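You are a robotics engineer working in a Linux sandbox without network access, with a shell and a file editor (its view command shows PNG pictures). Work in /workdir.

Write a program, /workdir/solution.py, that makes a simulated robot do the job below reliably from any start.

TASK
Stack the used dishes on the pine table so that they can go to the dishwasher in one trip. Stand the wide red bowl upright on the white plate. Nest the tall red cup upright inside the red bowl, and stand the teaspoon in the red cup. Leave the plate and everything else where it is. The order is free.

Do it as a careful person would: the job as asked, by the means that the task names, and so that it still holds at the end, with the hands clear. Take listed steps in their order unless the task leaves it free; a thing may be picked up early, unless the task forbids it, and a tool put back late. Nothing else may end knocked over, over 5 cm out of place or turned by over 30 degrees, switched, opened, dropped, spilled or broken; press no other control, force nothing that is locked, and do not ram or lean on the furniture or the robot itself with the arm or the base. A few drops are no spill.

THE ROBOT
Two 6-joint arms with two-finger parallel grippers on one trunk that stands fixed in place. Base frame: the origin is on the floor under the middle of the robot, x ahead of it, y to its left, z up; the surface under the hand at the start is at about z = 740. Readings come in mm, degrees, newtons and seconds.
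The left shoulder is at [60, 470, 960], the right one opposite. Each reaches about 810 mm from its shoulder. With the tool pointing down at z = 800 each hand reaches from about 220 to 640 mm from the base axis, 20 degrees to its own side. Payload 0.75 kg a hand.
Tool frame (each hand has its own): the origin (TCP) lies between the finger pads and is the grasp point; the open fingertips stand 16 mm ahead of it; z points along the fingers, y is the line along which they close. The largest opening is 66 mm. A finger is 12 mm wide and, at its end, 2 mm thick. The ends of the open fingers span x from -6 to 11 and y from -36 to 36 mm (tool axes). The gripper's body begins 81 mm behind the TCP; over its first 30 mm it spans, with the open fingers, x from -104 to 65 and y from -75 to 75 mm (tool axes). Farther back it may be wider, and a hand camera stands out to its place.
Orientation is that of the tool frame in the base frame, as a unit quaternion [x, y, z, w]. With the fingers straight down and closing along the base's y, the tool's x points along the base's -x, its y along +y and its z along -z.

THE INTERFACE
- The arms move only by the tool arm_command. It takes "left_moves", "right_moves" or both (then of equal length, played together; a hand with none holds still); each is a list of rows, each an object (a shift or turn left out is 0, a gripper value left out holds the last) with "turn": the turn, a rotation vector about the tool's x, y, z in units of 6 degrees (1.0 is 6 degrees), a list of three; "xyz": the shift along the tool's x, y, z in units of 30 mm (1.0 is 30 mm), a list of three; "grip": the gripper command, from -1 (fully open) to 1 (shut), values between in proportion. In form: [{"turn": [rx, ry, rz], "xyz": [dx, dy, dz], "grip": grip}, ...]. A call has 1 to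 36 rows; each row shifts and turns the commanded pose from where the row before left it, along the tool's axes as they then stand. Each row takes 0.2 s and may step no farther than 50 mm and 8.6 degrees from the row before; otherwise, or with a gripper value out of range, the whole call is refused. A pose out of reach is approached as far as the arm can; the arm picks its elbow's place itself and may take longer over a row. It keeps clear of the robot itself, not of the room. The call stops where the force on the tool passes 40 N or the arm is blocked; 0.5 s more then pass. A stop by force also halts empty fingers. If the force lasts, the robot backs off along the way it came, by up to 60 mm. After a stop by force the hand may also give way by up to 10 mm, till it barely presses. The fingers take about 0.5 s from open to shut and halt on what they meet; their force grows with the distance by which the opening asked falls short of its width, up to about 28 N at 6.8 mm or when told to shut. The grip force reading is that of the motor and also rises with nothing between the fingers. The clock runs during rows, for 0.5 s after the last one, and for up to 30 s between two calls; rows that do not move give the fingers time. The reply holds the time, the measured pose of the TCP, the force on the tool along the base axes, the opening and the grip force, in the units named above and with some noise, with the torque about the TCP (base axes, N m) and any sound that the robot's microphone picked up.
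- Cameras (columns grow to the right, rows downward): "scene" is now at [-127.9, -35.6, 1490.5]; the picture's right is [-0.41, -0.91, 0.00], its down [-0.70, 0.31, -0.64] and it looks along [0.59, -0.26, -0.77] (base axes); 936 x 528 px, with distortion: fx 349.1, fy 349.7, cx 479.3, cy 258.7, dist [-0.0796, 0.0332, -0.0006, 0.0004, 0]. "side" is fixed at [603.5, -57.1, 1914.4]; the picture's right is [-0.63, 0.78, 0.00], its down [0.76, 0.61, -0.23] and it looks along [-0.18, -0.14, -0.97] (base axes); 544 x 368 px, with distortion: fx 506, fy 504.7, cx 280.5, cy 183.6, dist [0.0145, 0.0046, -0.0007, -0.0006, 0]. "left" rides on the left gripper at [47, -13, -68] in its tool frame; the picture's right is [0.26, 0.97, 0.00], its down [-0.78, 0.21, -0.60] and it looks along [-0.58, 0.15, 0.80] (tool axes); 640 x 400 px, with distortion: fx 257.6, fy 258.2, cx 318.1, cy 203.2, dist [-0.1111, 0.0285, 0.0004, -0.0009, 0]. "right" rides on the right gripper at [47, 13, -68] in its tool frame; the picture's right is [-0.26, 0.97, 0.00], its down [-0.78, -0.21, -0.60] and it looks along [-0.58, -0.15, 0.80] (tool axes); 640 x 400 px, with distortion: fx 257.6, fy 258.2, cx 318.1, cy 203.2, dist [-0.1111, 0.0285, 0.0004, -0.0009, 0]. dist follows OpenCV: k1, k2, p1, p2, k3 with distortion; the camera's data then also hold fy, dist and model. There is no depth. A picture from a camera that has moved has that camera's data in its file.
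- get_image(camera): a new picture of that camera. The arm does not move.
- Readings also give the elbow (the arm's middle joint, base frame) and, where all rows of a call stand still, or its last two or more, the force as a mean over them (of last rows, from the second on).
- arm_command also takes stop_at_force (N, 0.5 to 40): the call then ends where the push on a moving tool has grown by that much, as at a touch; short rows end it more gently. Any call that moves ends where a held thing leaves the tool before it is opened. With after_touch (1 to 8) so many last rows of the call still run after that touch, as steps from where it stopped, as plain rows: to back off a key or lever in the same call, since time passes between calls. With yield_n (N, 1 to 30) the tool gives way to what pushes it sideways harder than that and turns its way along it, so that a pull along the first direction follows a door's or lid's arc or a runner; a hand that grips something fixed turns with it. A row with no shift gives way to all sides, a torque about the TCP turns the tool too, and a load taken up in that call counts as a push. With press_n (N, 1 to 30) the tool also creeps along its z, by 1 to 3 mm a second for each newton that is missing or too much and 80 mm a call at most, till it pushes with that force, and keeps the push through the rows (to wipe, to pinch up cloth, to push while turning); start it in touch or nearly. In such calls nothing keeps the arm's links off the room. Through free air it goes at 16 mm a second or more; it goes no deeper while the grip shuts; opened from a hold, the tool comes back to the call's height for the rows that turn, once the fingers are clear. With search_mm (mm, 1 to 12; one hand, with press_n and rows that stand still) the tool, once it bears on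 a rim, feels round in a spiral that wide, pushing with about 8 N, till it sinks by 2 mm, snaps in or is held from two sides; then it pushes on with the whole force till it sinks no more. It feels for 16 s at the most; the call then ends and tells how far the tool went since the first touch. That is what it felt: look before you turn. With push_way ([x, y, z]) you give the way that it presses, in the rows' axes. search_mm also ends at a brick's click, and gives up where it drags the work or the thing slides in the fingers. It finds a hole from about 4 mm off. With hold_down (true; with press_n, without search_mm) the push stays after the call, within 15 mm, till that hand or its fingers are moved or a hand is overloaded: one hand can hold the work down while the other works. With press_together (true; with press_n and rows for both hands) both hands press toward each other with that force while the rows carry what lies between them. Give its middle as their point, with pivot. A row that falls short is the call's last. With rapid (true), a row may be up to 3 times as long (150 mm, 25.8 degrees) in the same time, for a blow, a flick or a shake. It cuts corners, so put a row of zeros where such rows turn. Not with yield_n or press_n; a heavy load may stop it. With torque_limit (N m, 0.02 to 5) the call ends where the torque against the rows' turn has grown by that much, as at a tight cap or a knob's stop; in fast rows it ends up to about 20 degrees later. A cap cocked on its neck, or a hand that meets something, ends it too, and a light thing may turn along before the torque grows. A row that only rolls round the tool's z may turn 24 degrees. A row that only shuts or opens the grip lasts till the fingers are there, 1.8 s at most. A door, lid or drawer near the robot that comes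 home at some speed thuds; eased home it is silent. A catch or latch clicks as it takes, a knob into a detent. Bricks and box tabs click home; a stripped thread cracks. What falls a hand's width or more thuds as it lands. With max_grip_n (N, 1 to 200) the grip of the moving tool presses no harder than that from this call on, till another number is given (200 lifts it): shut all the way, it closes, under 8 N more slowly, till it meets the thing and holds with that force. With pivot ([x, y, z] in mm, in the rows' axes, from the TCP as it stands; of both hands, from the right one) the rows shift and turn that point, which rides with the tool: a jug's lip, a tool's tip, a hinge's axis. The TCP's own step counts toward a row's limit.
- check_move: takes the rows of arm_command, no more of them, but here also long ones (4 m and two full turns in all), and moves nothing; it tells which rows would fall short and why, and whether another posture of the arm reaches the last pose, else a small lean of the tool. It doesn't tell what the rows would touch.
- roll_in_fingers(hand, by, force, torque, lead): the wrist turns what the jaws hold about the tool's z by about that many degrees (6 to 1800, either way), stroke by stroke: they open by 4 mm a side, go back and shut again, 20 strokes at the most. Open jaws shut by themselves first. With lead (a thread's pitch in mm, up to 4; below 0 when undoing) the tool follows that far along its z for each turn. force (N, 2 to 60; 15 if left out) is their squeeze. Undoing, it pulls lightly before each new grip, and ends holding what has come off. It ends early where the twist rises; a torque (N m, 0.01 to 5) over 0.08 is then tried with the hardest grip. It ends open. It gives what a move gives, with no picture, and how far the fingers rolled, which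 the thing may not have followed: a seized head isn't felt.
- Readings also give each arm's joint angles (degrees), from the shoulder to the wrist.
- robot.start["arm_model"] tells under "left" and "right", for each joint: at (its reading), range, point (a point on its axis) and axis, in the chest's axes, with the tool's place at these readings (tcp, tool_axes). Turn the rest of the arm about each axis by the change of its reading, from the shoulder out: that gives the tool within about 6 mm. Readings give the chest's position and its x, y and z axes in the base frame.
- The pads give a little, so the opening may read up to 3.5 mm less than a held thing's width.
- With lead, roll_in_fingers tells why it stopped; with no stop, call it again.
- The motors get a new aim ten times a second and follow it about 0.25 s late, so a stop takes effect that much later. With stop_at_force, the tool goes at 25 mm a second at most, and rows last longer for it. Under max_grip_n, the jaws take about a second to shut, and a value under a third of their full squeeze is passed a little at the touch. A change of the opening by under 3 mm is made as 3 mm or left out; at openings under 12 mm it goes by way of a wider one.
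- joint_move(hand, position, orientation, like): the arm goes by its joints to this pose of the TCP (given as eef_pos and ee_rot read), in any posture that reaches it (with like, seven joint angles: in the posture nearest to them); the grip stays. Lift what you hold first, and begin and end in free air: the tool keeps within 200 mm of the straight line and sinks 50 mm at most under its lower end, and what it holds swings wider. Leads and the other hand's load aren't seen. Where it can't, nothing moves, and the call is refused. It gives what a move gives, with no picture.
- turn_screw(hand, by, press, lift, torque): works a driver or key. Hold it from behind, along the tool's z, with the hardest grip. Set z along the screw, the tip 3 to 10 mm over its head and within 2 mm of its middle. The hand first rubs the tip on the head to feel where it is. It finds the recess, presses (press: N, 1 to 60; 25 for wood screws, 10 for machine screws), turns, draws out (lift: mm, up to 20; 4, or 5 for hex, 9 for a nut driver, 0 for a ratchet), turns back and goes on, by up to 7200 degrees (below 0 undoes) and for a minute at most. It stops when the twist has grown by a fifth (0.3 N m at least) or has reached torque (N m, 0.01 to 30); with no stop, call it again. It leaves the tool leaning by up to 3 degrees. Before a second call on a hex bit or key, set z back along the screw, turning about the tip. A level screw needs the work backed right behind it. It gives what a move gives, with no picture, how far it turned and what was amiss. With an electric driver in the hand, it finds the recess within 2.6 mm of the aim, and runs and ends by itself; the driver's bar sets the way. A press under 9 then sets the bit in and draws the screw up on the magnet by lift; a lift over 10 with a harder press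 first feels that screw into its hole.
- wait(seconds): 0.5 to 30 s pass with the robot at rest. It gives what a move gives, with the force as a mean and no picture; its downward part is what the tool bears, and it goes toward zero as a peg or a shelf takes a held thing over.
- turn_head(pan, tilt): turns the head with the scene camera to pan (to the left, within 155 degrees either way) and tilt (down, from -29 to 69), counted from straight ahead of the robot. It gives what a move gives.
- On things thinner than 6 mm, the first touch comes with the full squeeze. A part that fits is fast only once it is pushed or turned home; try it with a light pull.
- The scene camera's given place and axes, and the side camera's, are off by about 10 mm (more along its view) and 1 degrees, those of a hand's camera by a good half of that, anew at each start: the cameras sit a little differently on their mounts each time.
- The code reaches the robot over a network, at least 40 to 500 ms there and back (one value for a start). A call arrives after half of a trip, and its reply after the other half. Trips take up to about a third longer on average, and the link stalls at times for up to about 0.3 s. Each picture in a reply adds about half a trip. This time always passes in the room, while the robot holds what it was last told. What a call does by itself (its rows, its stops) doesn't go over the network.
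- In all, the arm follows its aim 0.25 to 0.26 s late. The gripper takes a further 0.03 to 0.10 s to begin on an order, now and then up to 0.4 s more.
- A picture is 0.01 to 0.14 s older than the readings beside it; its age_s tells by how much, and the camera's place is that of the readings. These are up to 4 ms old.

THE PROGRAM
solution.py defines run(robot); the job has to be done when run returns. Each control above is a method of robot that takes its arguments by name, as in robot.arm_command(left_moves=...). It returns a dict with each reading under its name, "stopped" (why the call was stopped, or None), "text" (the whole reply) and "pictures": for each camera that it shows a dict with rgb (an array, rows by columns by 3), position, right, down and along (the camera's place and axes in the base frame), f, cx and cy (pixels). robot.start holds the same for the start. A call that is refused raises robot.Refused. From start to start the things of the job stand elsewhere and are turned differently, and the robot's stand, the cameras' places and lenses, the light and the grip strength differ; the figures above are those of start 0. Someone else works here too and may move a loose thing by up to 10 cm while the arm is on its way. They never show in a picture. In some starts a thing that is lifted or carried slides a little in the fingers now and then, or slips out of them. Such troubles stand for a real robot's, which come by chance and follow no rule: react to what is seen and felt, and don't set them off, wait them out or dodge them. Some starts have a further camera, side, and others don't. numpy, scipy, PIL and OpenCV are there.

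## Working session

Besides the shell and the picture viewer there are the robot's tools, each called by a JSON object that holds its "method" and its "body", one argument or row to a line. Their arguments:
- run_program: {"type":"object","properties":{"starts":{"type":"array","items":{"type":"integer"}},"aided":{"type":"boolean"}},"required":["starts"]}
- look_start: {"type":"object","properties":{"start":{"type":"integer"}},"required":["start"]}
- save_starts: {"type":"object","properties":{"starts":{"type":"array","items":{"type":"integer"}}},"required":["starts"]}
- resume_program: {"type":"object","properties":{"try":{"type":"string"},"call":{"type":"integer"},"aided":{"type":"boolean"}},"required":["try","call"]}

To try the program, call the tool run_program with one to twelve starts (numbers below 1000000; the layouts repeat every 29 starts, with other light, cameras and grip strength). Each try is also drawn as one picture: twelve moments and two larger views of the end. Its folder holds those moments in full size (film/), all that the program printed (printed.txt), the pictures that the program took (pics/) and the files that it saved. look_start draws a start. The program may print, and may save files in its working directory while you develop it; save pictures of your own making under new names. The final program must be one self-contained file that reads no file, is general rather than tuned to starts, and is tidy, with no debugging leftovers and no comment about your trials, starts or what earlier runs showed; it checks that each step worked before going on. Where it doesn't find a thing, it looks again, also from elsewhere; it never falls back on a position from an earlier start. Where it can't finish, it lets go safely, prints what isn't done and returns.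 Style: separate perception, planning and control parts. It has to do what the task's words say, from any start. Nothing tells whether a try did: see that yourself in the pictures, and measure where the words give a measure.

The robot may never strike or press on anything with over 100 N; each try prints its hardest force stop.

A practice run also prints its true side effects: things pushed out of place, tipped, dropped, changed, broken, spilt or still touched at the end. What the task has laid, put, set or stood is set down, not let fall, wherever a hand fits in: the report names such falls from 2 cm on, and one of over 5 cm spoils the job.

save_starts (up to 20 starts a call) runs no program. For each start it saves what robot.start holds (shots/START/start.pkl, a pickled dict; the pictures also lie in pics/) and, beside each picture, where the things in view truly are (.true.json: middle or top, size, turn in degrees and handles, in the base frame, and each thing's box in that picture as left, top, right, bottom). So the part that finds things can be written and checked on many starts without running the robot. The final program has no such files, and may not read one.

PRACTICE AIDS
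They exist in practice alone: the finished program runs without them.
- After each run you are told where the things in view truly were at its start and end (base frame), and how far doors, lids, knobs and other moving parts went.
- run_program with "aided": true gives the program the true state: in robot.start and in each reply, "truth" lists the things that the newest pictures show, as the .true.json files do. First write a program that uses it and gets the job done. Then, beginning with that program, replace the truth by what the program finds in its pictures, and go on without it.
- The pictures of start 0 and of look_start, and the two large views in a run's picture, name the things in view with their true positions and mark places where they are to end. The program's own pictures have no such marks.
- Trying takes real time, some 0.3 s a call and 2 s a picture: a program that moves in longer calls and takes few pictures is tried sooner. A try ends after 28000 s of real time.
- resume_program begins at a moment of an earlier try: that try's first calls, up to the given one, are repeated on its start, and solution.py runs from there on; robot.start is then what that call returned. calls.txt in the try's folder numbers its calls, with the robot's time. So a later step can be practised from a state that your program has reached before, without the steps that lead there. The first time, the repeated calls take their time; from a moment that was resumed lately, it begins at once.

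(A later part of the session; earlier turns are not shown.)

```bash
cd /workdir; cat src/p4_control.py; cat src/dev.py
```

```text
# ======================================================================================
# Control
# ======================================================================================

FAST, STEADY, SLOW, CREEP = 36.0, 20.0, 10.0, 4.0  # mm a row
TOUCH = 3.0  # N
STIFFNESS = 1.0  # N for each mm that the command lies beyond the hand
SAG = np.array([0, -0.7, 0, 0, 0, 0])  # degrees by which the joints are aimed off, to bear the arm's weight
THINNEST, THICKEST = 0.6, 12.0  # what the opening reads on a rim or a handle
EDGEWISE = 3.4  # it reads more on the edges of the spoon, and less on its faces
HEAD_TILT = 52.0


class Arm:
    """One arm. Poses are where the hand truly is, by the rig's estimate."""

    def __init__(self, body, side):
        self.body, self.side = body, side
        self.kinematics = body.rig.kinematics[side]
        self.command = self.joints  # the joint angles that the motors aim at
        self.trim = SAG  # added to a command, against sag and friction
        self.drifted = False

    def reading(self, name):
        return self.body.readings[f"{self.side}_{name}"]

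    @property
    def joints(self):
        return np.array(self.reading("joint angles"))[Kinematics.JOINTS]

    @property
    def pose(self):
        return self.body.rig.hand_pose(self.side, self.joints)

    @property
    def aim(self):
        """The pose that the hand has last been sent to."""
        return self.body.rig.hand_pose(self.side, self.command - self.trim)

    @property
    def opening(self):
        return self.reading("grip_width")

    def send(self, rows, **options):
        self.body.readings = self.body.robot.arm_command(**{f"{self.side}_moves": rows}, **options)
        if self.body.readings["stopped"] or "out of reach" in self.body.readings["text"]:
            self.abort(self.body.readings["stopped"] or "out of reach")

    def abort(self, reason):
        """A move has ended early: go on from where the arm is."""
        self.command, self.trim, self.drifted = self.joints, np.zeros(6), True
        raise Trouble(f"the {self.side} arm stopped: {reason}")

    def follow(self, waypoints, pace):
        """Move through joint angles, at pace mm a row."""
        if waypoints is None:
            raise Trouble(f"the {self.side} arm has no free way")
        corners = np.r_[[self.command], np.atleast_2d(waypoints) + self.trim]
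        if not np.isfinite(corners).all():
            raise Trouble(f"out of the {self.side} arm's reach")
        dense = resample(corners, np.arange(len(corners)), np.linspace(0, len(corners) - 1, 12 * len(corners) - 11))
        shifts, turns = self._steps(dense)
        effort = np.maximum(np.linalg.norm(shifts, axis=1), 5 * np.linalg.norm(turns, axis=1)) / pace
        effort = np.r_[0, np.cumsum(effort + 1e-6)]
        path = resample(dense, effort, np.linspace(0, effort[-1], int(effort[-1]) + 2))
        rows = [{"xyz": (d / 30).tolist(), "turn": (r / 6).tolist()} for d, r in zip(*self._steps(path))]
        for first in range(0, len(rows), 36):
            self.send(rows[first:first + 36])
        self.command = path[-1]
        miss = inverse(self.aim) @ self.pose
        if np.linalg.norm(miss[:3, 3]) > 50 or np.linalg.norm(rotvec_of(miss)) > 10:
            self.abort("far from its aim")

    def _steps(self, path):
        poses = self.kinematics.forward(path)
        steps = inverse(poses[:-1]) @ poses[1:]
        return steps[:, :3, 3], rotvec_of(steps)

    def line(self, pose, pace):
        """Move the hand in a straight line."""
        self.follow(self.body.rig.joints_for(self.side, blend(self.aim, pose, np.linspace(0.125, 1, 8))), pace)

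    def settle(self, pose, tolerance=2.0, tries=4):
        """In free air, trim the command until the readings show the hand at the pose."""
        wanted = self.body.rig.joints_for(self.side, pose)
        for _ in range(tries):
            miss = inverse(pose) @ self.pose
            if np.linalg.norm(miss[:3, 3]) < tolerance and np.linalg.norm(rotvec_of(miss)) < tolerance:
                return
            self.trim = np.clip(self.trim + 0.8 * (wanted - self.joints), -3, 3)
            self.follow(wanted, SLOW)

    def reach(self, pose, pace=SLOW, **limits):
        self.line(pose, pace)
        self.settle(pose, **limits)

    def rise_to(self, pose):
        """Leave a thing. The arm trails most on its way up, so it is first seen to rise."""
        self.reach(shift(12 * Z) @ self.pose, tolerance=7)
        self.reach(pose, tolerance=10)

    def back_off(self):
        """Open the hand and draw it back along its fingers."""
        self.grip(max(HANDOVER_OPENING, self.opening))
        self.reach(self.pose @ shift(-12 * Z), tolerance=7)
        self.line(self.aim @ shift((12 - APPROACH) * Z), STEADY)

    def touch_down(self):
        """Sink, by some 25 mm at most, until the hand or its load bears lightly on something. Returns how far."""
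        before, aim = self.pose, self.aim
        down = self.kinematics.forward(self.command)[:3, :3].T @ -Z
        self.send([{}] * 8, press_n=TOUCH, push_way=down.tolist())
        sunk = before[2, 3] - self.pose[2, 3]
        lowered = self.body.rig.joints_for(self.side, shift(-(sunk + TOUCH / STIFFNESS) * Z) @ aim)
        if np.isfinite(lowered).all():
            self.command = lowered + self.trim
        self.drifted = True
        return sunk

    def renew_command(self):
        """A press moves the motors' aim by an untold amount; in free air, give them a known one."""
        if self.drifted:
            pose = self.kinematics.forward(self.command)
            self.body.readings = self.body.robot.joint_move(
                hand=self.side, position=pose[:3, 3].tolist(),
                orientation=Rotation.from_matrix(pose[:3, :3]).as_quat().tolist())
            self.drifted = False

    def ease_off(self):
        """Take the push off fingertips that rest on the table, so that they can slide."""
        self.line(shift(5 * Z) @ self.aim, CREEP)

    def grip(self, opening):
        """Move the fingers; if they catch on what the tips rest on, the stop frees them for a second go."""
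        rows = [{"grip": 1 - 2 * opening / FULL_OPENING}]
        try:
            self.send(rows)
        except Trouble:
            self.send(rows)

    def pinches(self):
        """Whether the shut fingers have something between them; in doubt they are shut once more."""
        if not THINNEST < self.opening < THICKEST:
            self.grip(0)
        return self.opening > THINNEST


class Body:
    """The robot with its newest readings, its cameras and the rig that calibrates them."""

    def __init__(self, robot):
        self.robot, self.readings = robot, robot.start
        chest = np.array(robot.start["chest position"])
        self.rig = Rig({side: Kinematics(robot.start["arm_model"][side], chest) for side in SIDES})
        self.arms = {side: Arm(self, side) for side in SIDES}

    def look(self, camera):
        picture = self.robot.get_image(camera=camera)["pictures"][camera]
        view = View(camera, picture, self.arms[camera].joints if camera in SIDES else None)
        return self.place(view)

    def place(self, view):
        self.rig.place(view)
        balls, fingers = [], []
        for side, arm in self.arms.items():
            balls.append(self.rig.kinematics[side].links(arm.joints))
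            if side != view.camera:
                balls.append(as_balls(carry(arm.pose, HAND_BALLS[:, :3]), HAND_BALLS[:, 3]))
            points = finger_points(arm.opening)
            for finger in (points[points[:, 1] * sign >= 0] for sign in (-1, 1)):
                if (carry(inverse(view.pose) @ arm.pose, finger)[:, 2] > 0).all() or side == view.camera:
                    fingers.append(carry(arm.pose, finger))
        view.mark_robot(np.concatenate(balls), fingers)
        return view

    def turn_head(self, pan, tilt):
        self.readings = self.robot.turn_head(pan=pan, tilt=tilt)




# ---------------- development wrapper (not part of the final program) ----------------
import pickle, sys, traceback, time as _time
_run = run
def run(robot):
    np.set_printoptions(suppress=True, precision=1, linewidth=220)
    out = open('out.txt', 'w'); G = globals(); LOG = []; state = {}
    real_print = print
    def log(*a): real_print(f"[{state['body'].readings['t']:6.1f}]" if 'body' in state else '', *a, file=out, flush=True)
    G['log'] = log
    G['print'] = lambda *a: (real_print(*a), log('PRINT', *a))
    def wrap(owner, name, after=None, before=None):
        f = getattr(owner, name) if not isinstance(owner, dict) else owner[name]
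        def g(*a, **k):
            if before: before(*a, **k)
            r = f(*a, **k)
            if after: after(r, *a, **k)
            return r
        if isinstance(owner, dict): owner[name] = g
        else: setattr(owner, name, g)
    wrap(Body, '__init__', after=lambda r, s, *a: state.update(body=s))
    def look(self, camera):
        r = self.robot.get_image(camera=camera); picture = r['pictures'][camera]
        view = View(camera, picture, self.arms[camera].joints if camera in SIDES else None); self.place(view)
        view.n = len(LOG); state['truth'] = r.get('truth')
        pic = {k: v for k, v in picture.items() if k != 'rgb'}
        LOG.append(dict(cam=camera, pic=pic, png=cv2.imencode('.png', np.asarray(picture['rgb'])[:, :, ::-1])[1], q={s: a.joints for s, a in self.arms.items()}, w={s: a.opening for s, a in self.arms.items()},
                        truth=r.get('truth'), state=self.rig.state.copy(), info=self.rig.information.copy(), t=self.readings['t']))
        return view
    Body.look = look
    def fitted(r, rig, views, dishes, *a, **k):
        tr = {t['name'].split()[-1]: t for t in state.get('truth') or []}
        txt = ''
        for d, c in zip(*r):
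            txt += f" | {d.shape.name} {d.foot} t{d.tilt:.1f} {c[0]:.0f}/{c[1]:.0f}"
            if d.shape.name in tr: t = tr[d.shape.name]; txt += f" err{d.pose[:3, 3] + d.pose[:3, 2] * d.shape.height / 2 - t['centre']} T{t.get('tilt')}"
        log('   fit', [(v.camera[0] + str(v.n)) for v in views], 'L' if rig.state is not state.get('old') else '-', txt); state['old'] = rig.state
        for v in views: LOG[v.n].update(pose=v.pose, dishes=[(d.shape.name, d.pose) for d in r[0]], guess=[(d.shape.name, d.pose, d.doubt) for d in dishes])
    wrap(Rig, 'fit', after=fitted)
    def moved(r, arm, way, pace):
        aim = arm.body.rig.hand_pose(arm.side, arm.command - arm.trim); m = inverse(aim) @ arm.pose
        log(f"      {arm.side[0]} pace{pace:.0f} at", arm.pose[:3, 3], 'off', arm.pose[:3, 3] - aim[:3, 3], f"{np.linalg.norm(rotvec_of(m)):.1f}deg", 'F', arm.reading('contact_force'), 'w', arm.opening)
    wrap(Arm, 'follow', after=moved)
    wrap(Arm, 'grip', after=lambda r, arm, w, **k: log(f"   {arm.side} grip {w} ->", arm.opening, arm.reading('grip_force'), arm.pose[:3, 3], 'F', arm.reading('contact_force')))
    def spoon_txt(pose):
        t = [t for t in state.get('truth') or [] if t['name'] == 'teaspoon']
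        c = carry(pose, np.array([[70, 0, 7.]]))[0]
        return f"{c} yaw {np.degrees(np.arctan2(pose[1, 0], pose[0, 0])):.0f} z {carry(pose, spoon_points())[:, 2].min():.0f}" + (f" err{c - t[0]['centre']} T{t[0]['yaw'], t[0]['tilt'], t[0]['foot_top_z']}" if t else '')
    def mark(views, pose):
        for v in views: LOG[v.n].update(spoon=pose, pose=v.pose)
    def found(r, views, *a):
        if r[0] is not None and sys._getframe(2).f_code.co_name not in ('find_spoon', '<genexpr>', '<listcomp>'): log('   spoon', [(v.camera[0] + str(v.n)) for v in views], f'{r[1]:.2f}', spoon_txt(r[0])); mark(views, r[0])
    wrap(G, 'find_spoon', after=found); wrap(G, 'refine_spoon', after=found)
    def heldf(r, views, tool, grip, *a):
        log('   held', [(v.camera[0] + str(v.n)) for v in views], f'{r[1]:.2f}', spoon_txt(tool @ inverse(r[0])), 'change', rotvec_of(grip @ inverse(r[0])), 'hold', carry(r[0], PINCH[None])[0]); mark(views, tool @ inverse(r[0]))
        for v in views: LOG[v.n].update(tool=tool, grip=grip)
    wrap(G, 'find_held_spoon', after=heldf)
    wrap(G, 'floor_cover', after=lambda r, v, cup: log('   within', [v.camera[0] + str(v.n)], r and round(r, 2), f'off axis {angle_between(v.eye - cup.foot - 146 * Z, Z):.0f}'))
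    wrap(Arm, 'touch_down', after=lambda r, arm: log('   touch', arm.pose[:3, 3], arm.reading('contact_force'), 'tips', carry(arm.pose, finger_points(arm.opening))[:, 2].min().round(1)))
    wrap(Trouble, '__init__', before=lambda s, *a: log('TROUBLE', *a))
    for name in [n for n in vars(Job) if callable(vars(Job)[n]) and not n.startswith('_') and n not in ('look', 'travel', 'see_dishes', 'check_hold', 'take_hold', 'holds', 'part_hands', 'see_spoon')]:
        wrap(Job, name, before=lambda s, *a, name=name, **k: log(name, *[getattr(x, 'name', x) for x in a if isinstance(x, (str, Shape, int, float))]))
    if 'dev_hooks' in G: G['dev_hooks'](wrap, log, LOG, state)
    t0 = _time.time()
    try: _run(robot)
    except Exception: log(traceback.format_exc()); real_print('CRASH', traceback.format_exc()[-900:])
    finally:
        log('real time', round(_time.time() - t0), 'pictures', len(LOG))
        pickle.dump(dict(log=LOG, model=robot.start['arm_model'], chest=robot.start['chest position']), open('log.pkl', 'wb'))
```

```bash
cd /workdir; cat runs/029_start13/out.txt | cut -c1-220 | tail -40; cat src/p1_geometry.py
```

```text
[ 199.1]       l pace10 at [585.8 211.  763.3] off [-0.  -1.4 -0.7] 0.4deg F [2.3, -2.3, 4.0] w 25.9
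[ 201.4]    touch [584.5 211.7 755.7] [-0.4, -0.1, 11.0] tips 739.7
[ 202.6]       l pace4 at [584.3 211.7 756.2] off [-1.5 -0.7 -2.1] 0.2deg F [3.2, -2.2, 7.9] w 25.9
[ 202.6]    spoon ['l13'] 0.57 [584.8 218.1 747. ] yaw -53 z 742 err[-3.2  0.1  0. ] T(-54.0, 0, [740.0, 754.0])
[ 207.2] RESULT 76 slow off -3 seen [78.8 -4.1 12.3] roll  -0.0 w 4.5 0.0 F 27.9 tilt 0 -> 91
[ 208.7]    left grip 26.0 -> 25.9 0.0 [584.5 212.  756.2] F [-0.4, 1.0, 5.8]
[ 209.8]       l pace10 at [584.  212.3 755.7] off [ -0.4   0.2 -12.5] 0.1deg F [28.3, -13.8, -2.1] w 26.2
[ 210.7]       l pace10 at [578.6 214.9 756.3] off [ -5.9   2.9 -11.9] 1.8deg F [12.5, -5.7, -5.8] w 25.9
[ 211.7]       l pace10 at [578.5 215.  756.9] off [ -6.    2.9 -11.4] 1.8deg F [12.8, -5.9, -7.4] w 25.9
[ 212.6]       l pace10 at [581.2 212.5 763.9] off [-3.3  0.5 -4.3] 0.8deg F [4.8, -2.9, -7.5] w 25.9
[ 214.1]       l pace10 at [581.7 212.3 797.4] off [-2.8  0.3 -3.8] 0.6deg F [11.9, -5.0, -6.9] w 25.9
[ 215.3]       l pace36 at [574.6 227.9 789.2] off [ -7.7   5.7 -11.8] 1.6deg F [29.2, -13.7, -6.4] w 25.9
[ 217.4]    left grip 40 -> 40.0 0.1 [580.1 222.7 800.3] F [-11.7, 5.4, 3.2]
[ 217.4]    spoon ['l15'] 0.53 [583.3 220.3 747. ] yaw -34 z 742 err[-3.7 -1.7  0. ] T(-33.0, 18, [736.0, 759.0])
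[ 220.6]       l pace10 at [575.5 224.9 769.7] off [-1.2  0.1 -0.3] 0.4deg F [8.9, -4.2, 2.9] w 40.0
[ 221.8]    left grip 26.0 -> 25.9 0.0 [574.2 225.5 769.8] F [-23.2, 11.2, 2.9]
[ 222.7]       l pace10 at [573.5 225.8 764.3] off [-3.2  1.1  0.3] 0.8deg F [-23.6, 10.1, 4.8] w 25.9
[ 223.6]       l pace10 at [575.8 224.7 763.8] off [-0.8 -0.  -0.2] 0.1deg F [-21.4, 10.4, 5.0] w 25.9
[ 226.0]    touch [576.4 224.4 755.8] [-9.0, 4.1, 11.0] tips 739.8
[ 227.1]       l pace4 at [576.4 224.4 755.8] off [-0.2 -0.3 -2.2] 0.3deg F [-7.0, 2.5, 6.1] w 25.6
[ 227.1]    spoon ['l16'] 0.55 [585.  220.3 747. ] yaw -33 z 742 err[-2.  -1.7  0. ] T(-33.0, 18, [736.0, 759.0])
[ 233.8] RESULT 66 slow off  0 seen [64.5 -1.3 11.8] roll   0.0 w 5.8 5.1 F 28.1 tilt 18 -> 13
[ 235.3]    left grip 26.0 -> 26.2 0.1 [578.1 225.5 756.8] F [2.4, -0.6, 4.2]
[ 236.5]       l pace10 at [577.1 225.9 756.8] off [ -0.9   0.4 -12. ] 0.3deg F [15.6, -7.5, -1.0] w 26.2
[ 237.4]       l pace10 at [575.1 226.9 756.3] off [ -3.    1.4 -12.5] 0.9deg F [24.8, -12.0, -7.6] w 26.2
[ 238.5]       l pace10 at [575.1 226.9 762.3] off [-3.   1.4 -6.5] 0.9deg F [13.6, -6.1, -9.2] w 26.2
[ 239.5]       l pace10 at [576.4 226.3 766.2] off [-1.7  0.8 -2.5] 0.5deg F [1.7, -0.5, -8.5] w 26.2
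[ 241.0]       l pace10 at [576.8 225.  799.1] off [-1.3 -0.5 -2.7] 0.4deg F [5.9, -2.9, -7.9] w 26.2
[ 241.0] Traceback (most recent call last):
  File "solution.py", line 2154, in run
    try: _run(robot)
         ~~~~^^^^^^^
  File "solution.py", line 2059, in run
    Job(robot).work()
    ~~~~~~~~~~~~~~~^^
  File "solution.py", line 2071, in work
    grip = min((g for _, g in picks), key=lambda g: self.planner.swing('left', arm.pose, (self.scene.spoon @ g)[None])[0])
ValueError: min() iterable argument is empty

[ 241.0] real time 69 pictures 18
"""Stack the dishes: the bowl on the plate, the cup in the bowl, the teaspoon in the cup.

Parts: geometry and models, perception, planning, control, and the job itself.
Units are mm and degrees; poses are 4 x 4 matrices in the base frame.
"""
from dataclasses import dataclass, field, replace
from itertools import product

import cv2
import numpy as np
from scipy.spatial import cKDTree
from scipy.spatial.transform import Rotation

# ======================================================================================
# Geometry and models
# ======================================================================================

X, Y, Z = np.eye(3)
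SIDES = ("left", "right")
TABLE_Z = 740.0
PLATFORM_TOP, PLATFORM_FRONT = 833.0, 192.0  # the slab that the arms stand on
TRUNK_FRONT = 25.0


class Trouble(Exception):
    """A step did not work; the job looks again and tries anew."""


def other_side(side):
    return SIDES[1 - SIDES.index(side)]


def unit(v):
    return v / np.maximum(np.linalg.norm(v, axis=-1, keepdims=True), 1e-9)


def grid(*axes):
    """All combinations of the values on the axes, one to a row."""
    return np.stack(np.meshgrid(*axes, indexing="ij"), -1).reshape(-1, len(axes)).astype(float)


def span(half, step):
    return np.arange(-half, half + step / 2, step)


def shift(offset):
    offset = np.asarray(offset, float)
    pose = np.tile(np.eye(4), offset.shape[:-1] + (1, 1))
    pose[..., :3, 3] = offset
    return pose


def spin(rotvec):
    """The pose that turns by a rotation vector."""
    rotvec = np.asarray(rotvec, float)
    pose = shift(np.zeros(rotvec.shape))
    matrices = Rotation.from_rotvec(np.nan_to_num(rotvec).reshape(-1, 3), degrees=True).as_matrix()
    pose[..., :3, :3] = matrices.reshape(rotvec.shape + (3,))
    return pose


def turn(axis, angle):
    return spin(np.asarray(angle, float)[..., None] * axis)


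def rotvec_of(pose):
    return Rotation.from_matrix(pose[..., :3, :3]).as_rotvec(degrees=True)


def inverse(pose):
    back = shift(np.zeros(pose.shape[:-2] + (3,)))
    back[..., :3, :3] = np.swapaxes(pose[..., :3, :3], -1, -2)
    return back @ shift(-pose[..., :3, 3])


def carry(pose, points):
    """Points (n, 3) given in the frames of the poses, in the base frame."""
    return points @ np.swapaxes(pose[..., :3, :3], -1, -2) + pose[..., None, :3, 3]


def twist_about(point, twist):
    """The motion that turns by twist[:3] about the point and shifts by twist[3:]."""
    return shift(point + twist[3:]) @ spin(twist[:3]) @ shift(-point)


def blend(start, end, parts):
    """Poses on the straight way from one pose to another."""
    parts = np.asarray(parts, float)[:, None]
    poses = start @ spin(parts * rotvec_of(inverse(start) @ end))
    poses[:, :3, 3] = start[:3, 3] + parts * (end[:3, 3] - start[:3, 3])
    return poses


def resample(rows, marks, at):
    """Interpolate the rows, which belong to the marks, at other marks."""
    return np.stack([np.interp(at, marks, column) for column in np.transpose(rows)], -1)


def angle_between(a, b):
    return np.degrees(np.arccos(np.clip(np.sum(unit(a) * unit(b), -1), -1, 1)))


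def upright_to(axis):
    """The least turn that takes z to the axis."""
    return spin(unit(np.cross(Z, axis) + 1e-7 * X) * np.asarray(angle_between(axis, Z))[..., None])


def as_balls(points, radius=0.0):
    return np.concatenate([points, np.broadcast_to(radius, points.shape[:-1])[..., None]], -1)


def circle(radius, height, count):
    a = np.arange(count) * 2 * np.pi / count
    return np.c_[radius * np.cos(a), radius * np.sin(a), np.full(count, float(height))]


@dataclass(frozen=True)
class Shape:
    """A dish as a thin shell of revolution about z, with its foot at z = 0."""

    name: str
    colour: str
    heights: tuple
    radii: tuple
    floor_radius: float
    floor_height: float

    @property
    def height(self):
        return self.heights[-1]

    @property
    def rim(self):
        return self.radii[-1]

    def radius(self, z):
        return np.interp(z, self.heights, self.radii)

    def slope(self, z):
        return (self.radius(z + 1) - self.radius(z - 1)) / 2

    def skin(self, scale=1.0):
        """Points spread over the wall."""
        levels = np.linspace(3, self.height - 1, 6)
        return np.concatenate([circle(self.radius(z) * scale, z, 16) for z in levels])

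    def distance(self, points):
        """Distance from points in the dish's frame to its wall or floor."""
        z, r = points[..., 2], np.hypot(points[..., 0], points[..., 1])
        beyond = np.maximum(np.maximum(z - self.height, -z), 0)
        wall = np.hypot(beyond, r - self.radius(z) + WALL / 2) - WALL / 2
        floor = np.hypot(np.maximum(r - self.floor_radius, 0),
                         np.maximum(np.maximum(z - self.floor_height, -z), 0))
        return np.minimum(wall, floor)


WALL = 2.5
PLATE = Shape("plate", "white", (0, 7, 20), (60, 70, 99.7), 62, 6.5)
BOWL = Shape("bowl", "red", (0, 6, 15, 25, 40, 55, 72, 89),
             (28, 29.7, 31.2, 34.2, 40.3, 46.4, 53.9, 63.1), 26.3, 8)
CUP = Shape("cup", "red", (0, 6, 40, 75, 110, 146), (28.4, 31.5, 32.7, 33.5, 34.3, 35.5), 28.4, 7)
SUPPORT = {BOWL: PLATE, CUP: BOWL}
SEAT = {BOWL: 6.5, CUP: 19.0}  # height of a dish's foot over the foot of its support
PLAY = {BOWL: 20.0, CUP: 10.0}  # how far from the middle of its support a dish may stand


@dataclass
class Dish:
    """A dish, and how sure its pose is: across (mm), in height (mm) and in tilt (degrees)."""

    shape: Shape
    pose: np.ndarray
    doubt: tuple = (30.0, 0.3, 0.1)

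    @property
    def foot(self):
        return self.pose[:3, 3]

    @property
    def tilt(self):
        return angle_between(self.pose[:3, 2], Z)

    def local(self, points):
        return (points - self.foot) @ self.pose[:3, :3]

    def moved_from(self, pose):
        """How far the foot or the rim lies from where it would in another pose."""
        axis = np.array([0 * Z, self.shape.height * Z])
        return np.linalg.norm(carry(self.pose, axis) - carry(pose, axis), axis=1).max()


# The spoon's frame has its origin under the handle's end, x toward its bowl and z up.
# Its cross-sections are: x, half its width, z.
SPOON = np.array([[0, 3.5, 2.5], [10, 4.7, 2], [22, 4.8, 2.3], [50, 3.9, 7.2], [86, 2.4, 13], [96, 4, 11.5],
                  [103, 10, 10.5], [111, 13.6, 10], [119, 14.5, 10], [127, 12.8, 10], [135, 8, 10], [140, 2, 10]])
SPOON_TIP = SPOON[-1] * [1, 0, 1]
SPOON_MIDDLE = np.array([70.0, 0, 0])


def spoon_axis(x):
    """Points on the spoon's middle line."""
    return np.stack([x, 0 * x, np.interp(x, SPOON[:, 0], SPOON[:, 2])], -1)


def spoon_points():
    """Points along both edges of the spoon."""
    return np.r_[SPOON, SPOON * [1, -1, 1]]


# The hand in the tool frame. A finger's cross-sections are: z, least x, greatest x, thickness.
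FULL_OPENING = 66.0
FINGER = np.array([[16, -1, 9, 2], [0, -4, 13, 7], [-20, -10, 18, 14], [-40, -21, 27, 24],
                   [-60, -28, 28, 27]], float)
FINGER_OUTLINE = np.array([[-6, 0, -14], [-0.7, 0, 16], [8.9, 0, 16], [8.9, 1.6, 16], [16.3, 11, -14]])
PAD_X = 4.0
PINCH = np.array([PAD_X, 0, 4])  # where the pads hold the spoon
HAND_BALLS = np.array(
    [[0, y, -88, 27] for y in (-58, -30, 0, 30, 58)]
    + [[50, y, -78, 17] for y in (-13, 13)]
    + [[-88, 0, -113, 32], [-50, 0, -115, 25], [0, 0, -125, 38], [0, 0, -165, 40], [0, 0, -200, 42]],
    float)


def finger_points(opening, step=5.0):
    """Points along the edges of both fingers."""
    z = np.arange(16, -61, -step)
    low, high, thick = (np.interp(-z, -FINGER[:, 0], FINGER[:, k]) for k in (1, 2, 3))
    return np.concatenate([np.c_[x, sign * (opening / 2 + y), z]
                           for x in (low, high) for y in (0 * z, thick) for sign in (-1, 1)])


class Kinematics:
    """A six-joint arm with a roll, pitch, roll wrist. All methods take batches."""

    JOINTS = [0, 1, 3, 4, 5, 6]  # the third of the seven readings is a fixed joint
    LINK_TO_TOOL = turn(Y, 90)

    def __init__(self, model, chest):
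        points, axes = np.array(model["point"]), np.array(model["axis"])
        self.shoulder = points[1] + chest
        upper = points[3] - points[1]
        self.upper = np.linalg.norm(upper)
        self.fore = np.linalg.norm(points[5] - points[3])
        self.hand = np.linalg.norm(model["tcp"] - points[5])
        self.sense = np.sign(axes[0][2])
        self.crank = np.degrees(np.arcsin(unit(upper) @ np.cross(axes[1], Z))) - model["at"][1]
        self.low, self.high = np.array(model["range"])[self.JOINTS].T

    def frames(self, q):
        """The frame after each joint, with x along the link, and last the tool's."""
        waist = shift(self.shoulder) @ turn(Z, self.sense * q[..., 0])
        upper = waist @ turn(Y, q[..., 1] + self.crank - 90)
        fore = upper @ shift(self.upper * X) @ turn(Y, q[..., 2] - self.crank)
        rolled = fore @ shift(self.fore * X) @ turn(X, self.sense * q[..., 3])
        pitched = rolled @ turn(Y, q[..., 4])
        hand = pitched @ turn(X, self.sense * q[..., 5])
        return waist, upper, fore, rolled, pitched, hand, hand @ shift(self.hand * X) @ self.LINK_TO_TOOL

    def forward(self, q):
        return self.frames(q)[-1]

    def links(self, q):
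        """Balls that cover the upper arm and the forearm."""
        _, upper, fore, *_ = self.frames(q)
        parts = np.linspace(0.15, 1, 6)[:, None] * X
        return as_balls(np.concatenate([carry(upper, parts * self.upper), carry(fore, parts * self.fore)], -2), 48.0)

    def twists(self, q, point):
        """For each joint, the turn and the shift of the point that one degree gives (6 x 6)."""
        columns = []
        for frame, axis in zip(self.frames(q), (Z * self.sense, Y, Y, X * self.sense, Y, X * self.sense)):
            axis = frame[:3, :3] @ axis
            columns.append(np.r_[axis, np.radians(np.cross(axis, point - frame[:3, 3]))])
        return np.array(columns).T

    def solve(self, pose):
        """Joint angles for a pose of the tool, elbow up and wrist bent down; NaN out of reach."""
        wrist = pose[..., :3, 3] - self.hand * pose[..., :3, 2] - self.shoulder
        reach = np.linalg.norm(wrist, axis=-1)
        reach = np.where((reach < self.upper + self.fore) & (reach > 100), reach, np.nan)
        waist = np.degrees(np.arctan2(wrist[..., 1], wrist[..., 0]))
        lift = np.arccos((self.upper**2 + reach**2 - self.fore**2) / (2 * self.upper * reach))
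        bend = np.arccos((reach**2 - self.upper**2 - self.fore**2) / (2 * self.upper * self.fore))
        shoulder = 90 - np.degrees(np.arcsin(wrist[..., 2] / reach) + lift) - self.crank
        elbow = np.degrees(bend) + self.crank
        rest = turn(Y, 90 - shoulder - elbow) @ turn(Z, -waist) @ pose @ inverse(self.LINK_TO_TOOL)
        pitch = np.degrees(np.arccos(np.clip(rest[..., 0, 0], -1, 1)))
        roll = np.degrees(np.arctan2(rest[..., 1, 0], -rest[..., 2, 0]))
        twist = np.degrees(np.arctan2(rest[..., 0, 1], rest[..., 0, 2]))
        return np.stack([self.sense * waist, shoulder, elbow, self.sense * roll, pitch, self.sense * twist], -1)


@dataclass
class Load:
    """A thing in a hand: a dish's shape, or None for the spoon, and the tool's pose in its frame."""

    side: str
    shape: Shape
    grip: np.ndarray

    def points(self, tool):
        """Points that the thing takes up, for poses of the tool; the spoon may also swing down."""
        if self.shape:
            return carry(tool @ inverse(self.grip), self.shape.skin())
        overhang = SPOON_TIP[0] - 2 * carry(self.grip, PINCH[None])[0, 0]
        plumb = carry(tool, PINCH[None]) - np.linspace(0, 1.2 * max(overhang, 0), 5)[:, None] * Z
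        plumb[..., 2] = np.maximum(plumb[..., 2], TABLE_Z + 40)
        return np.concatenate([carry(tool @ inverse(self.grip), spoon_points()), plumb], -2)


@dataclass
class Scene:
    """What is known to be on the table."""

    dishes: dict = field(default_factory=dict)  # Shape -> Dish
    spoon: np.ndarray = None  # its pose, if it has been found
    clutter: cKDTree = None  # points that fill the other things
    spots: np.ndarray = None  # points on the table, well inside its edge

    def seat(self, shape):
        """Where a dish's foot belongs."""
        return self.dishes[SUPPORT[shape]].foot + SEAT[shape] * Z

    def seated(self, shape):
        """Whether a dish stands upright in the middle of its support."""
        if shape not in self.dishes or SUPPORT[shape] not in self.dishes:
            return False
        dish = self.dishes[shape]
        miss = dish.foot - self.seat(shape)
        return np.hypot(*miss[:2]) < PLAY[shape] and abs(miss[2]) < 9 and dish.tilt < 7

    def rests_in(self, shape, other):
        """Whether one dish is in or over another."""
        return np.hypot(*self.dishes[other].local(self.dishes[shape].foot)[:2]) < other.rim

    def without(self, *shapes):
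        return replace(self, dishes={shape: dish for shape, dish in self.dishes.items() if shape not in shapes})

    def clearance(self, balls):
        """Least distance from balls (..., n, 4) to the platform and the things on the table."""
        points = np.nan_to_num(balls[..., :3])
        gaps = np.hypot(np.maximum(points[..., 0] - PLATFORM_FRONT, 0), np.maximum(points[..., 2] - PLATFORM_TOP, 0))
        for dish in self.dishes.values():
            gaps = np.minimum(gaps, dish.shape.distance(dish.local(points)))
        if self.clutter is not None:
            gaps = np.minimum(gaps, self.clutter.query(points, distance_upper_bound=100)[0])
        return (gaps - balls[..., 3]).min(-1)
```

```bash
cd /workdir; sed -n 1,330p src/p2_perception.py
```

```text
# ======================================================================================
# Perception
# ======================================================================================

def ramp(value, zero, one):
    return np.clip((value - zero) / (one - zero), 0, 1).astype(np.float32)


class View:
    """A picture, its camera, and for each pixel how much it looks like each material."""

    def __init__(self, camera, picture, joints=None):
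        self.camera, self.joints = camera, joints
        self.image = np.asarray(picture["rgb"], np.float32)
        self.size = np.array(self.image.shape[1::-1])
        axes = np.array([picture["right"], picture["down"], picture["along"]]).T
        self.given = shift(picture["position"]) @ spin(Rotation.from_matrix(axes).as_rotvec(degrees=True))
        self.pose = self.given
        self.focus = np.array([picture["f"], picture.get("fy", picture["f"])], float)
        self.centre = np.array([picture["cx"], picture["cy"]], float)
        self.lens = np.array(picture.get("dist", np.zeros(5)), float)
        self.maps = self._materials()
        self.maps["robot"] = self.maps["dark"]

    def _materials(self):
        r, g, b = cv2.GaussianBlur(self.image, (0, 0), 0.7).transpose(2, 0, 1)
        pine = (r > 50) & (g > 0.5 * r) & (g < 0.78 * r) & (b < 0.5 * r)
        level = 110.0
        if pine.sum() > 2000:  # the table top sets the white balance and the exposure
            g = g * 0.65 / np.median(g[pine] / r[pine])
            b = b * 0.34 / np.median(b[pine] / r[pine])
            level = np.median(r[pine])
        green, blue, light = (g + 3) / (r + 4), b / (r + 4), r / level
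        pink = ramp((g - b) / np.maximum(r - b, 1), 0.22, 0.1) * ramp(green, 0.75, 0.6) * ramp(light, 0.7, 1)
        red = np.maximum(ramp(green, 0.56, 0.36), pink) * ramp(r - g, 6, 14)
        steel = np.maximum(ramp(blue, 0.4, 0.7), ramp(light, 0.35, 0.15)) * (1 - red)
        return {
            "red": red,
            "tone": np.dstack([np.log(light + 0.1), 2.5 * np.minimum(blue, 1), steel]).astype(np.float32),
            "white": ramp(b / level, 0.55, 0.95) * ramp(blue, 0.55, 0.68) * (1 - red),
            "dark": ramp(light, 0.8, 0.6) * ramp(green, 0.5, 0.6) * ramp(blue, 0.45, 0.6) * ramp(g - np.maximum(r, b), 16, 8),
            "wood": ramp(green, 0.46, 0.54) * ramp(green, 0.9, 0.82) * ramp(blue, 0.7, 0.55) * (1 - red),
        }

    @property
    def eye(self):
        return self.pose[:3, 3]

    def project(self, points):
        return self.pixels((points - self.eye) @ self.pose[:3, :3])

    def pixels(self, points):
        """Pixels of points in the camera's frame; what lies behind it lands far outside."""
        depth = np.maximum(points[..., 2], 1e-3)
        x, y = np.clip(points[..., 0] / depth, -3, 3), np.clip(points[..., 1] / depth, -3, 3)
        k1, k2, p1, p2, k3 = self.lens
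        r2 = np.minimum(x * x + y * y, 4)
        gain = 1 + r2 * (k1 + r2 * (k2 + r2 * k3))
        bent = np.stack([x * gain + 2 * p1 * x * y + p2 * (r2 + 2 * x * x),
                         y * gain + p1 * (r2 + 2 * y * y) + 2 * p2 * x * y], -1)
        return bent * self.focus + self.centre

    def onto_plane(self, pixels, height):
        """Where the rays through the pixels meet a level plane."""
        matrix = np.array([[self.focus[0], 0, self.centre[0]], [0, self.focus[1], self.centre[1]], [0, 0, 1]])
        flat = cv2.undistortPoints(np.asarray(pixels, float).reshape(-1, 1, 2), matrix, self.lens)[:, 0]
        rays = np.c_[flat, np.ones(len(flat))] @ self.pose[:3, :3].T
        return self.eye + rays * ((height - self.eye[2]) / np.minimum(rays[:, 2:], -1e-3))

    def shows(self, pixels, border=3):
        return ((pixels > border) & (pixels < self.size - 1 - border)).all(-1)

    def mark_robot(self, balls, solids=()):
        """Note which pixels the robot may cover, given as balls and as the corners of convex solids."""
        mask = np.zeros(self.image.shape[:2], np.uint8)
        depths = (balls[:, :3] - self.eye) @ self.pose[:3, 2]
        for pixel, depth, radius in zip(self.project(balls[:, :3]), depths, balls[:, 3]):
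            if depth > 1.5 * radius:
                cv2.circle(mask, tuple(pixel.astype(int)), int(self.focus[0] * radius / depth), 1, -1)
        for corners in solids:
            cv2.fillConvexPoly(mask, cv2.convexHull(self.project(corners).astype(np.int32)), 1)
        self.maps["robot"] = np.maximum(self.maps["dark"], cv2.dilate(mask, np.ones((5, 5))))

    def silhouette(self, dish, grow=0):
        """Mask of the pixels that a dish covers."""
        mask = np.zeros(self.image.shape[:2], np.uint8)
        rings = [self.project(carry(dish.pose, circle(r + grow, z, 32)))
                 for z, r in zip(dish.shape.heights, dish.shape.radii)]
        for pair in zip(rings, rings[1:]):
            cv2.fillConvexPoly(mask, cv2.convexHull(np.round(np.concatenate(pair)).astype(np.int32)), 1)
        return mask


def sample(layer, pixels):
    """Bilinear look-up at pixels of any shape; zero outside the picture."""
    flat = pixels.reshape(-1, 2).astype(np.float32)
    padded = np.zeros((-(-max(len(flat), 1) // 1024) * 1024, 2), np.float32)
    padded[:len(flat)] = flat
    values = cv2.remap(layer, padded.reshape(-1, 1024, 2), None, cv2.INTER_LINEAR)
    return values.reshape((len(padded),) + layer.shape[2:])[:len(flat)].reshape(pixels.shape[:-1] + layer.shape[2:])


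def climb(score, start, steps, rounds=3):
    """Maximise score(rows of parameters) on ever finer grids round the start."""
    best, steps = np.array(start, float), np.array(steps, float)
    offsets = grid(*[span(2, 1)] * len(best))
    offsets = offsets[np.argsort(np.abs(offsets).sum(1), kind="stable")]
    for _ in range(rounds):
        trials = best + offsets * steps
        scores = score(trials)
        best, steps = trials[np.argmax(scores)], steps / 2
    return best, scores.max()


def find_mount(view, tool, opening):
    """How far a hand camera sits from its given place, in its own axes, judged by the fingertips."""
    parts = np.linspace(0.1, 0.9, 12)[:, None]
    points, tangents = [], []
    for sign, k in product((1, -1), (0, 1, 3)):
        a, b = (FINGER_OUTLINE[k:k + 2] + opening / 2 * Y) * [1, sign, 1]
        points.append(a + parts * (b - a))
        tangents.append(0 * parts + 0.1 * sign * unit(b - a))
    points, tangents = np.concatenate(points), np.concatenate(tangents)
    seen, ahead = (carry(inverse(view.given) @ tool, p) for p in (points, points + tangents))
    normals = unit(view.pixels(ahead) - view.pixels(seen))[:, ::-1] * [1, -1]

    def contrast(blur):
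        shade = np.log(cv2.GaussianBlur(view.image[..., 0], (0, 0), blur) + 10)

        def score(shifts):
            pixels = view.pixels(seen - shifts[:, None])
            outer, inner = (sample(shade, pixels + sign * 1.5 * blur * normals) for sign in (1, -1))
            return np.tanh((outer - inner) / 0.8).mean(-1)
        return score

    shifts = grid(span(14, 2), span(14, 2), span(22, 2))
    return climb(contrast(1.0), shifts[np.argmax(contrast(2.2)(shifts))], [1, 1, 1], 4)


# ---- Dishes: a coarse search by colour, then a fit of their outlines -----------------

def hidden(shape, eye, points, hollow=False):
    """Which points a dish hides from the eye, all in the dish's frame."""
    way = points[:, None] + unit(eye - points)[:, None] * (1.5 + 260 * np.linspace(0, 1, 40) ** 2)[:, None]
    level = (way[..., 2] > 0) & (way[..., 2] < shape.height)
    outside = np.hypot(way[..., 0], way[..., 1]) - shape.radius(way[..., 2])
    within = (level & (outside < -0.7)).any(1)
    return within & (level & (outside > -WALL)).any(1) if hollow else within


def outline(shape, eye):
    """Points on a dish's outline and inner floor edge, their tangents, and which are of the floor."""
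    points = [circle(shape.rim, shape.height, 90)]
    if shape.colour == "white":
        return points[0], np.cross(Z, points[0]), np.zeros(90, bool)
    points.append(circle(shape.radii[0], 0, 44))
    tangents = [np.cross(Z, ring) for ring in points]
    z = np.arange(2.0, shape.height - 1, 4)
    cosine = (shape.radius(z) + shape.slope(z) * (eye[2] - z)) / max(np.hypot(*eye[:2]), 1e-3)
    z, cosine = z[np.abs(cosine) < 0.97], cosine[np.abs(cosine) < 0.97]
    for sign in (-1, 1):
        a = np.arctan2(eye[1], eye[0]) + sign * np.arccos(cosine)
        points.append(np.c_[shape.radius(z) * np.cos(a), shape.radius(z) * np.sin(a), z])
        tangents.append(np.c_[shape.slope(z) * np.cos(a), shape.slope(z) * np.sin(a), np.ones(len(z))])
    points, tangents = np.concatenate(points), np.concatenate(tangents)
    keep = ~hidden(shape, eye, points)
    for behind in (8, 25, 90):  # an edge in front of the same dish has too little contrast
        keep &= ~hidden(shape, eye, points + behind * unit(points - eye))
    floor = circle(shape.floor_radius, shape.floor_height, 44)
    floor = floor[~hidden(shape, eye, floor, hollow=True)]
    return (np.r_[points[keep], floor], np.r_[tangents[keep], np.cross(Z, floor)],
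            np.arange(keep.sum() + len(floor)) >= keep.sum())


@dataclass
class Edges:
    """Outline points of a dish, with the edge pixels and normals that were found for them."""

    points: np.ndarray
    pixels: np.ndarray
    normals: np.ndarray
    expected: int  # how many outline points were in clear view


def find_edges(view, dish, others, reach):
    """Look for a dish's edges up to reach pixels to both sides of where they should be.

    Most are steps in colour. The floor's edge, and edges in front of a dish of the same colour,
    are only steps in brightness, and are looked for once the dish is nearly in place.
    """
    points, tangents, floor = outline(dish.shape, dish.local(view.eye))
    world = carry(dish.pose, points)
    twins = np.zeros(view.image.shape[:2], np.float32)
    keep = view.shows(view.project(world))
    for other in others:
        if other.shape is not PLATE:
            keep &= ~hidden(other.shape, other.local(view.eye), other.local(world), hollow=True)
        if other.shape.colour == dish.shape.colour:
            twins = np.maximum(twins, view.silhouette(other, 2))
    faint = floor | (sample(twins, view.project(world)) > 0.5)
    keep &= ~faint | (reach < 4)
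    points, tangents, floor, faint = points[keep], tangents[keep], floor[keep], faint[keep]
    pixels = view.project(world[keep])
    along = unit(view.project(carry(dish.pose, points + 0.1 * unit(tangents))) - pixels)
    normals = along[:, ::-1] * [1, -1]
    outward = view.project(carry(dish.pose, points * [1.01, 1.01, 1])) - pixels
    normals *= np.sign(np.sum(normals * outward, 1))[:, None]

    offsets = span(reach + 2.5, 0.5)
    line = pixels[:, None] + normals[:, None] * offsets[:, None]
    colours, member, dark = (sample(layer, line) for layer in
                             (view.image, view.maps[dish.shape.colour], view.maps["dark"]))
    shade = np.log(colours[..., 0] + 8)
    brighter = np.tanh((shade[:, 8:-2] - shade[:, 2:-8]) / 0.4)
    step = np.select([floor[:, None], faint[:, None]],
                     [brighter, np.abs(brighter) * member[:, 10:] * member[:, :-10]], member[:, :-10] - member[:, 10:])
    best = np.argmax(step - 0.2 * np.abs(offsets[5:-5]) / reach, 1)
    rows, window = np.arange(len(points))[:, None], best[:, None] + np.arange(11)
    near = colours[rows, window]
    profile = np.einsum("ijk,ik->ij", near, near[:, -2:].mean(1) - near[:, :2].mean(1))
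    weights = np.maximum(np.diff(profile), 0) ** 2
    offset = offsets[best + 5] + weights @ span(2.25, 0.5) / (weights.sum(1) + 1e-9)
    found = pixels + normals * offset[:, None]
    good = (step[rows[:, 0], best] > 0.5) & view.shows(found)
    good &= faint | (dark[rows, window].max(1) < 0.5) & (sample(twins, found) < 0.5)
    clear = ~faint & (sample(view.maps["robot"], line).max(1) < 0.5)
    if dish.shape is PLATE:  # its edge does not show against glare or a pale floor
        clear &= member[:, -1] < 0.3
    return Edges(points[good], found[good], normals[good], int(np.sum(good | clear)))


def evidence(view, shape, others, blur=0.0):
    """Per pixel: 1 where it has the dish's colour, 0 where something may hide it, else -1."""
    layer = 2 * view.maps[shape.colour] - 1
    layer = np.where(layer < 0, layer * (1 - view.maps["robot"]), layer)
    if shape is PLATE:
        layer *= 1 - view.maps["red"]
    for other in others:
        if other.shape.colour == shape.colour:
            layer *= 1 - view.silhouette(other, 2)
    return cv2.GaussianBlur(layer, (0, 0), blur) if blur else layer


def likeness(view, layer, shape, poses):
    """How well a dish in each of the poses agrees with the evidence; 1 is a full match."""
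    def mean(values, points, judge=lambda v: v):
        seen = carry(inverse(view.pose) @ poses, points)
        return judge(sample(values, view.pixels(seen))).mean(-1)

    def strict(v):
        return np.where(v < 0, 2.5 * v, v)

    if shape is not PLATE:
        return mean(layer, shape.skin(0.93), strict)
    face = np.r_[circle(0.93 * shape.rim, shape.height, 32), circle(0.6 * shape.rim, shape.floor_height, 12)]
    halo = circle(1.15 * shape.rim, shape.height, 32)
    return np.minimum(mean(layer, face, strict), 2 * mean(view.maps["wood"], halo)) \
        - 0.5 * mean(view.maps["white"], halo)


class Rig:
    """Estimates where the hands and the cameras truly are, from pictures of the dishes.

    The state holds the scene camera's twist, and for each arm its joint offsets, the shift
    of its base and the twist of its camera on the mount. It is refined with every good look.
    """

    ARM_SPREAD = [1, 0.8, 1, 2.5, 2.5, 4] + [4] * 3 + [0.6] * 3 + [7] * 3
    SPREAD = np.array([1.2] * 3 + [14] * 3 + ARM_SPREAD * 2)
    VIEW_SPREAD = {"scene": [0.05] * 3 + [0.7] * 3, "left": [0.3] * 3 + [1.5] * 3, "right": [0.3] * 3 + [1.5] * 3}

    def __init__(self, kinematics):
        self.kinematics = kinematics
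        self.state = np.zeros(len(self.SPREAD))
        self.information = np.diag(1 / self.SPREAD**2)

    @staticmethod
    def _slots(side):
        first = 6 + 15 * SIDES.index(side)
        return slice(first, first + 6), slice(first + 6, first + 9), slice(first + 9, first + 15)

    def hand_pose(self, side, joints):
        offsets, base, _ = self._slots(side)
        return shift(self.state[base]) @ self.kinematics[side].forward(joints + self.state[offsets])

    def joints_for(self, side, pose):
        offsets, base, _ = self._slots(side)
        return self.kinematics[side].solve(shift(-self.state[base]) @ pose) - self.state[offsets]

    def learn_mount(self, side, displacement):
        """Take in a direct measurement of a hand camera's shift, given in the camera's axes."""
        rows = np.zeros((3, len(self.state)))
        rows[:, self._slots(side)[2]] = np.c_[[[0, 1.6, 0], [-1.6, 0, 0], [0, 0, 0]], np.eye(3)]
        self.information = self.information + rows.T @ rows
        self.state = self.state + np.linalg.solve(self.information, rows.T @ (displacement - rows @ self.state))

    def place(self, view, state=None):
        """Set a view's camera pose. Returns how its twist depends on the state."""
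        state = self.state if state is None else state
        pose, slopes, mount = view.given, np.zeros((6, len(state))), slice(0, 6)
        if view.camera in SIDES:
            arm = self.kinematics[view.camera]
            offsets, base, mount = self._slots(view.camera)
            pose = shift(state[base]) @ arm.forward(view.joints + state[offsets]) \
                @ inverse(arm.forward(view.joints)) @ pose
            slopes[:, offsets] = arm.twists(view.joints + state[offsets], pose[:3, 3])
            slopes[3:, base] = np.eye(3)
        view.pose = pose @ shift(state[mount][3:]) @ spin(state[mount][:3])
        slopes[:, mount] = np.kron(np.eye(2), pose[:3, :3])
        return slopes

    def aim(self, view, dishes):
        """The turn of a not yet calibrated camera that brings the dishes onto their colours."""
        self.place(view)
        layers = [evidence(view, dish.shape, [], 2.0) for dish in dishes]

        def score(turns):
            back = shift(view.eye) @ spin(-turns) @ shift(-view.eye)
            return sum(likeness(view, layer, dish.shape, back @ dish.pose) for dish, layer in zip(dishes, layers))

        turns = grid(*[span(12, 2)] * 3)
        return climb(score, turns[np.argmax(score(turns) - 0.01 * np.linalg.norm(turns, axis=1))], [1] * 3, 2)[0]

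    def fit(self, views, dishes, learn=False, turns=None, reaches=(9, 5, 3, 2, 2)):
        """Fit cameras and dishes to the outlines in all views at once.

        Returns the dishes and, for each, the count of outline points that match and the
        count of those that should.
        """
        known = len(self.state)
```

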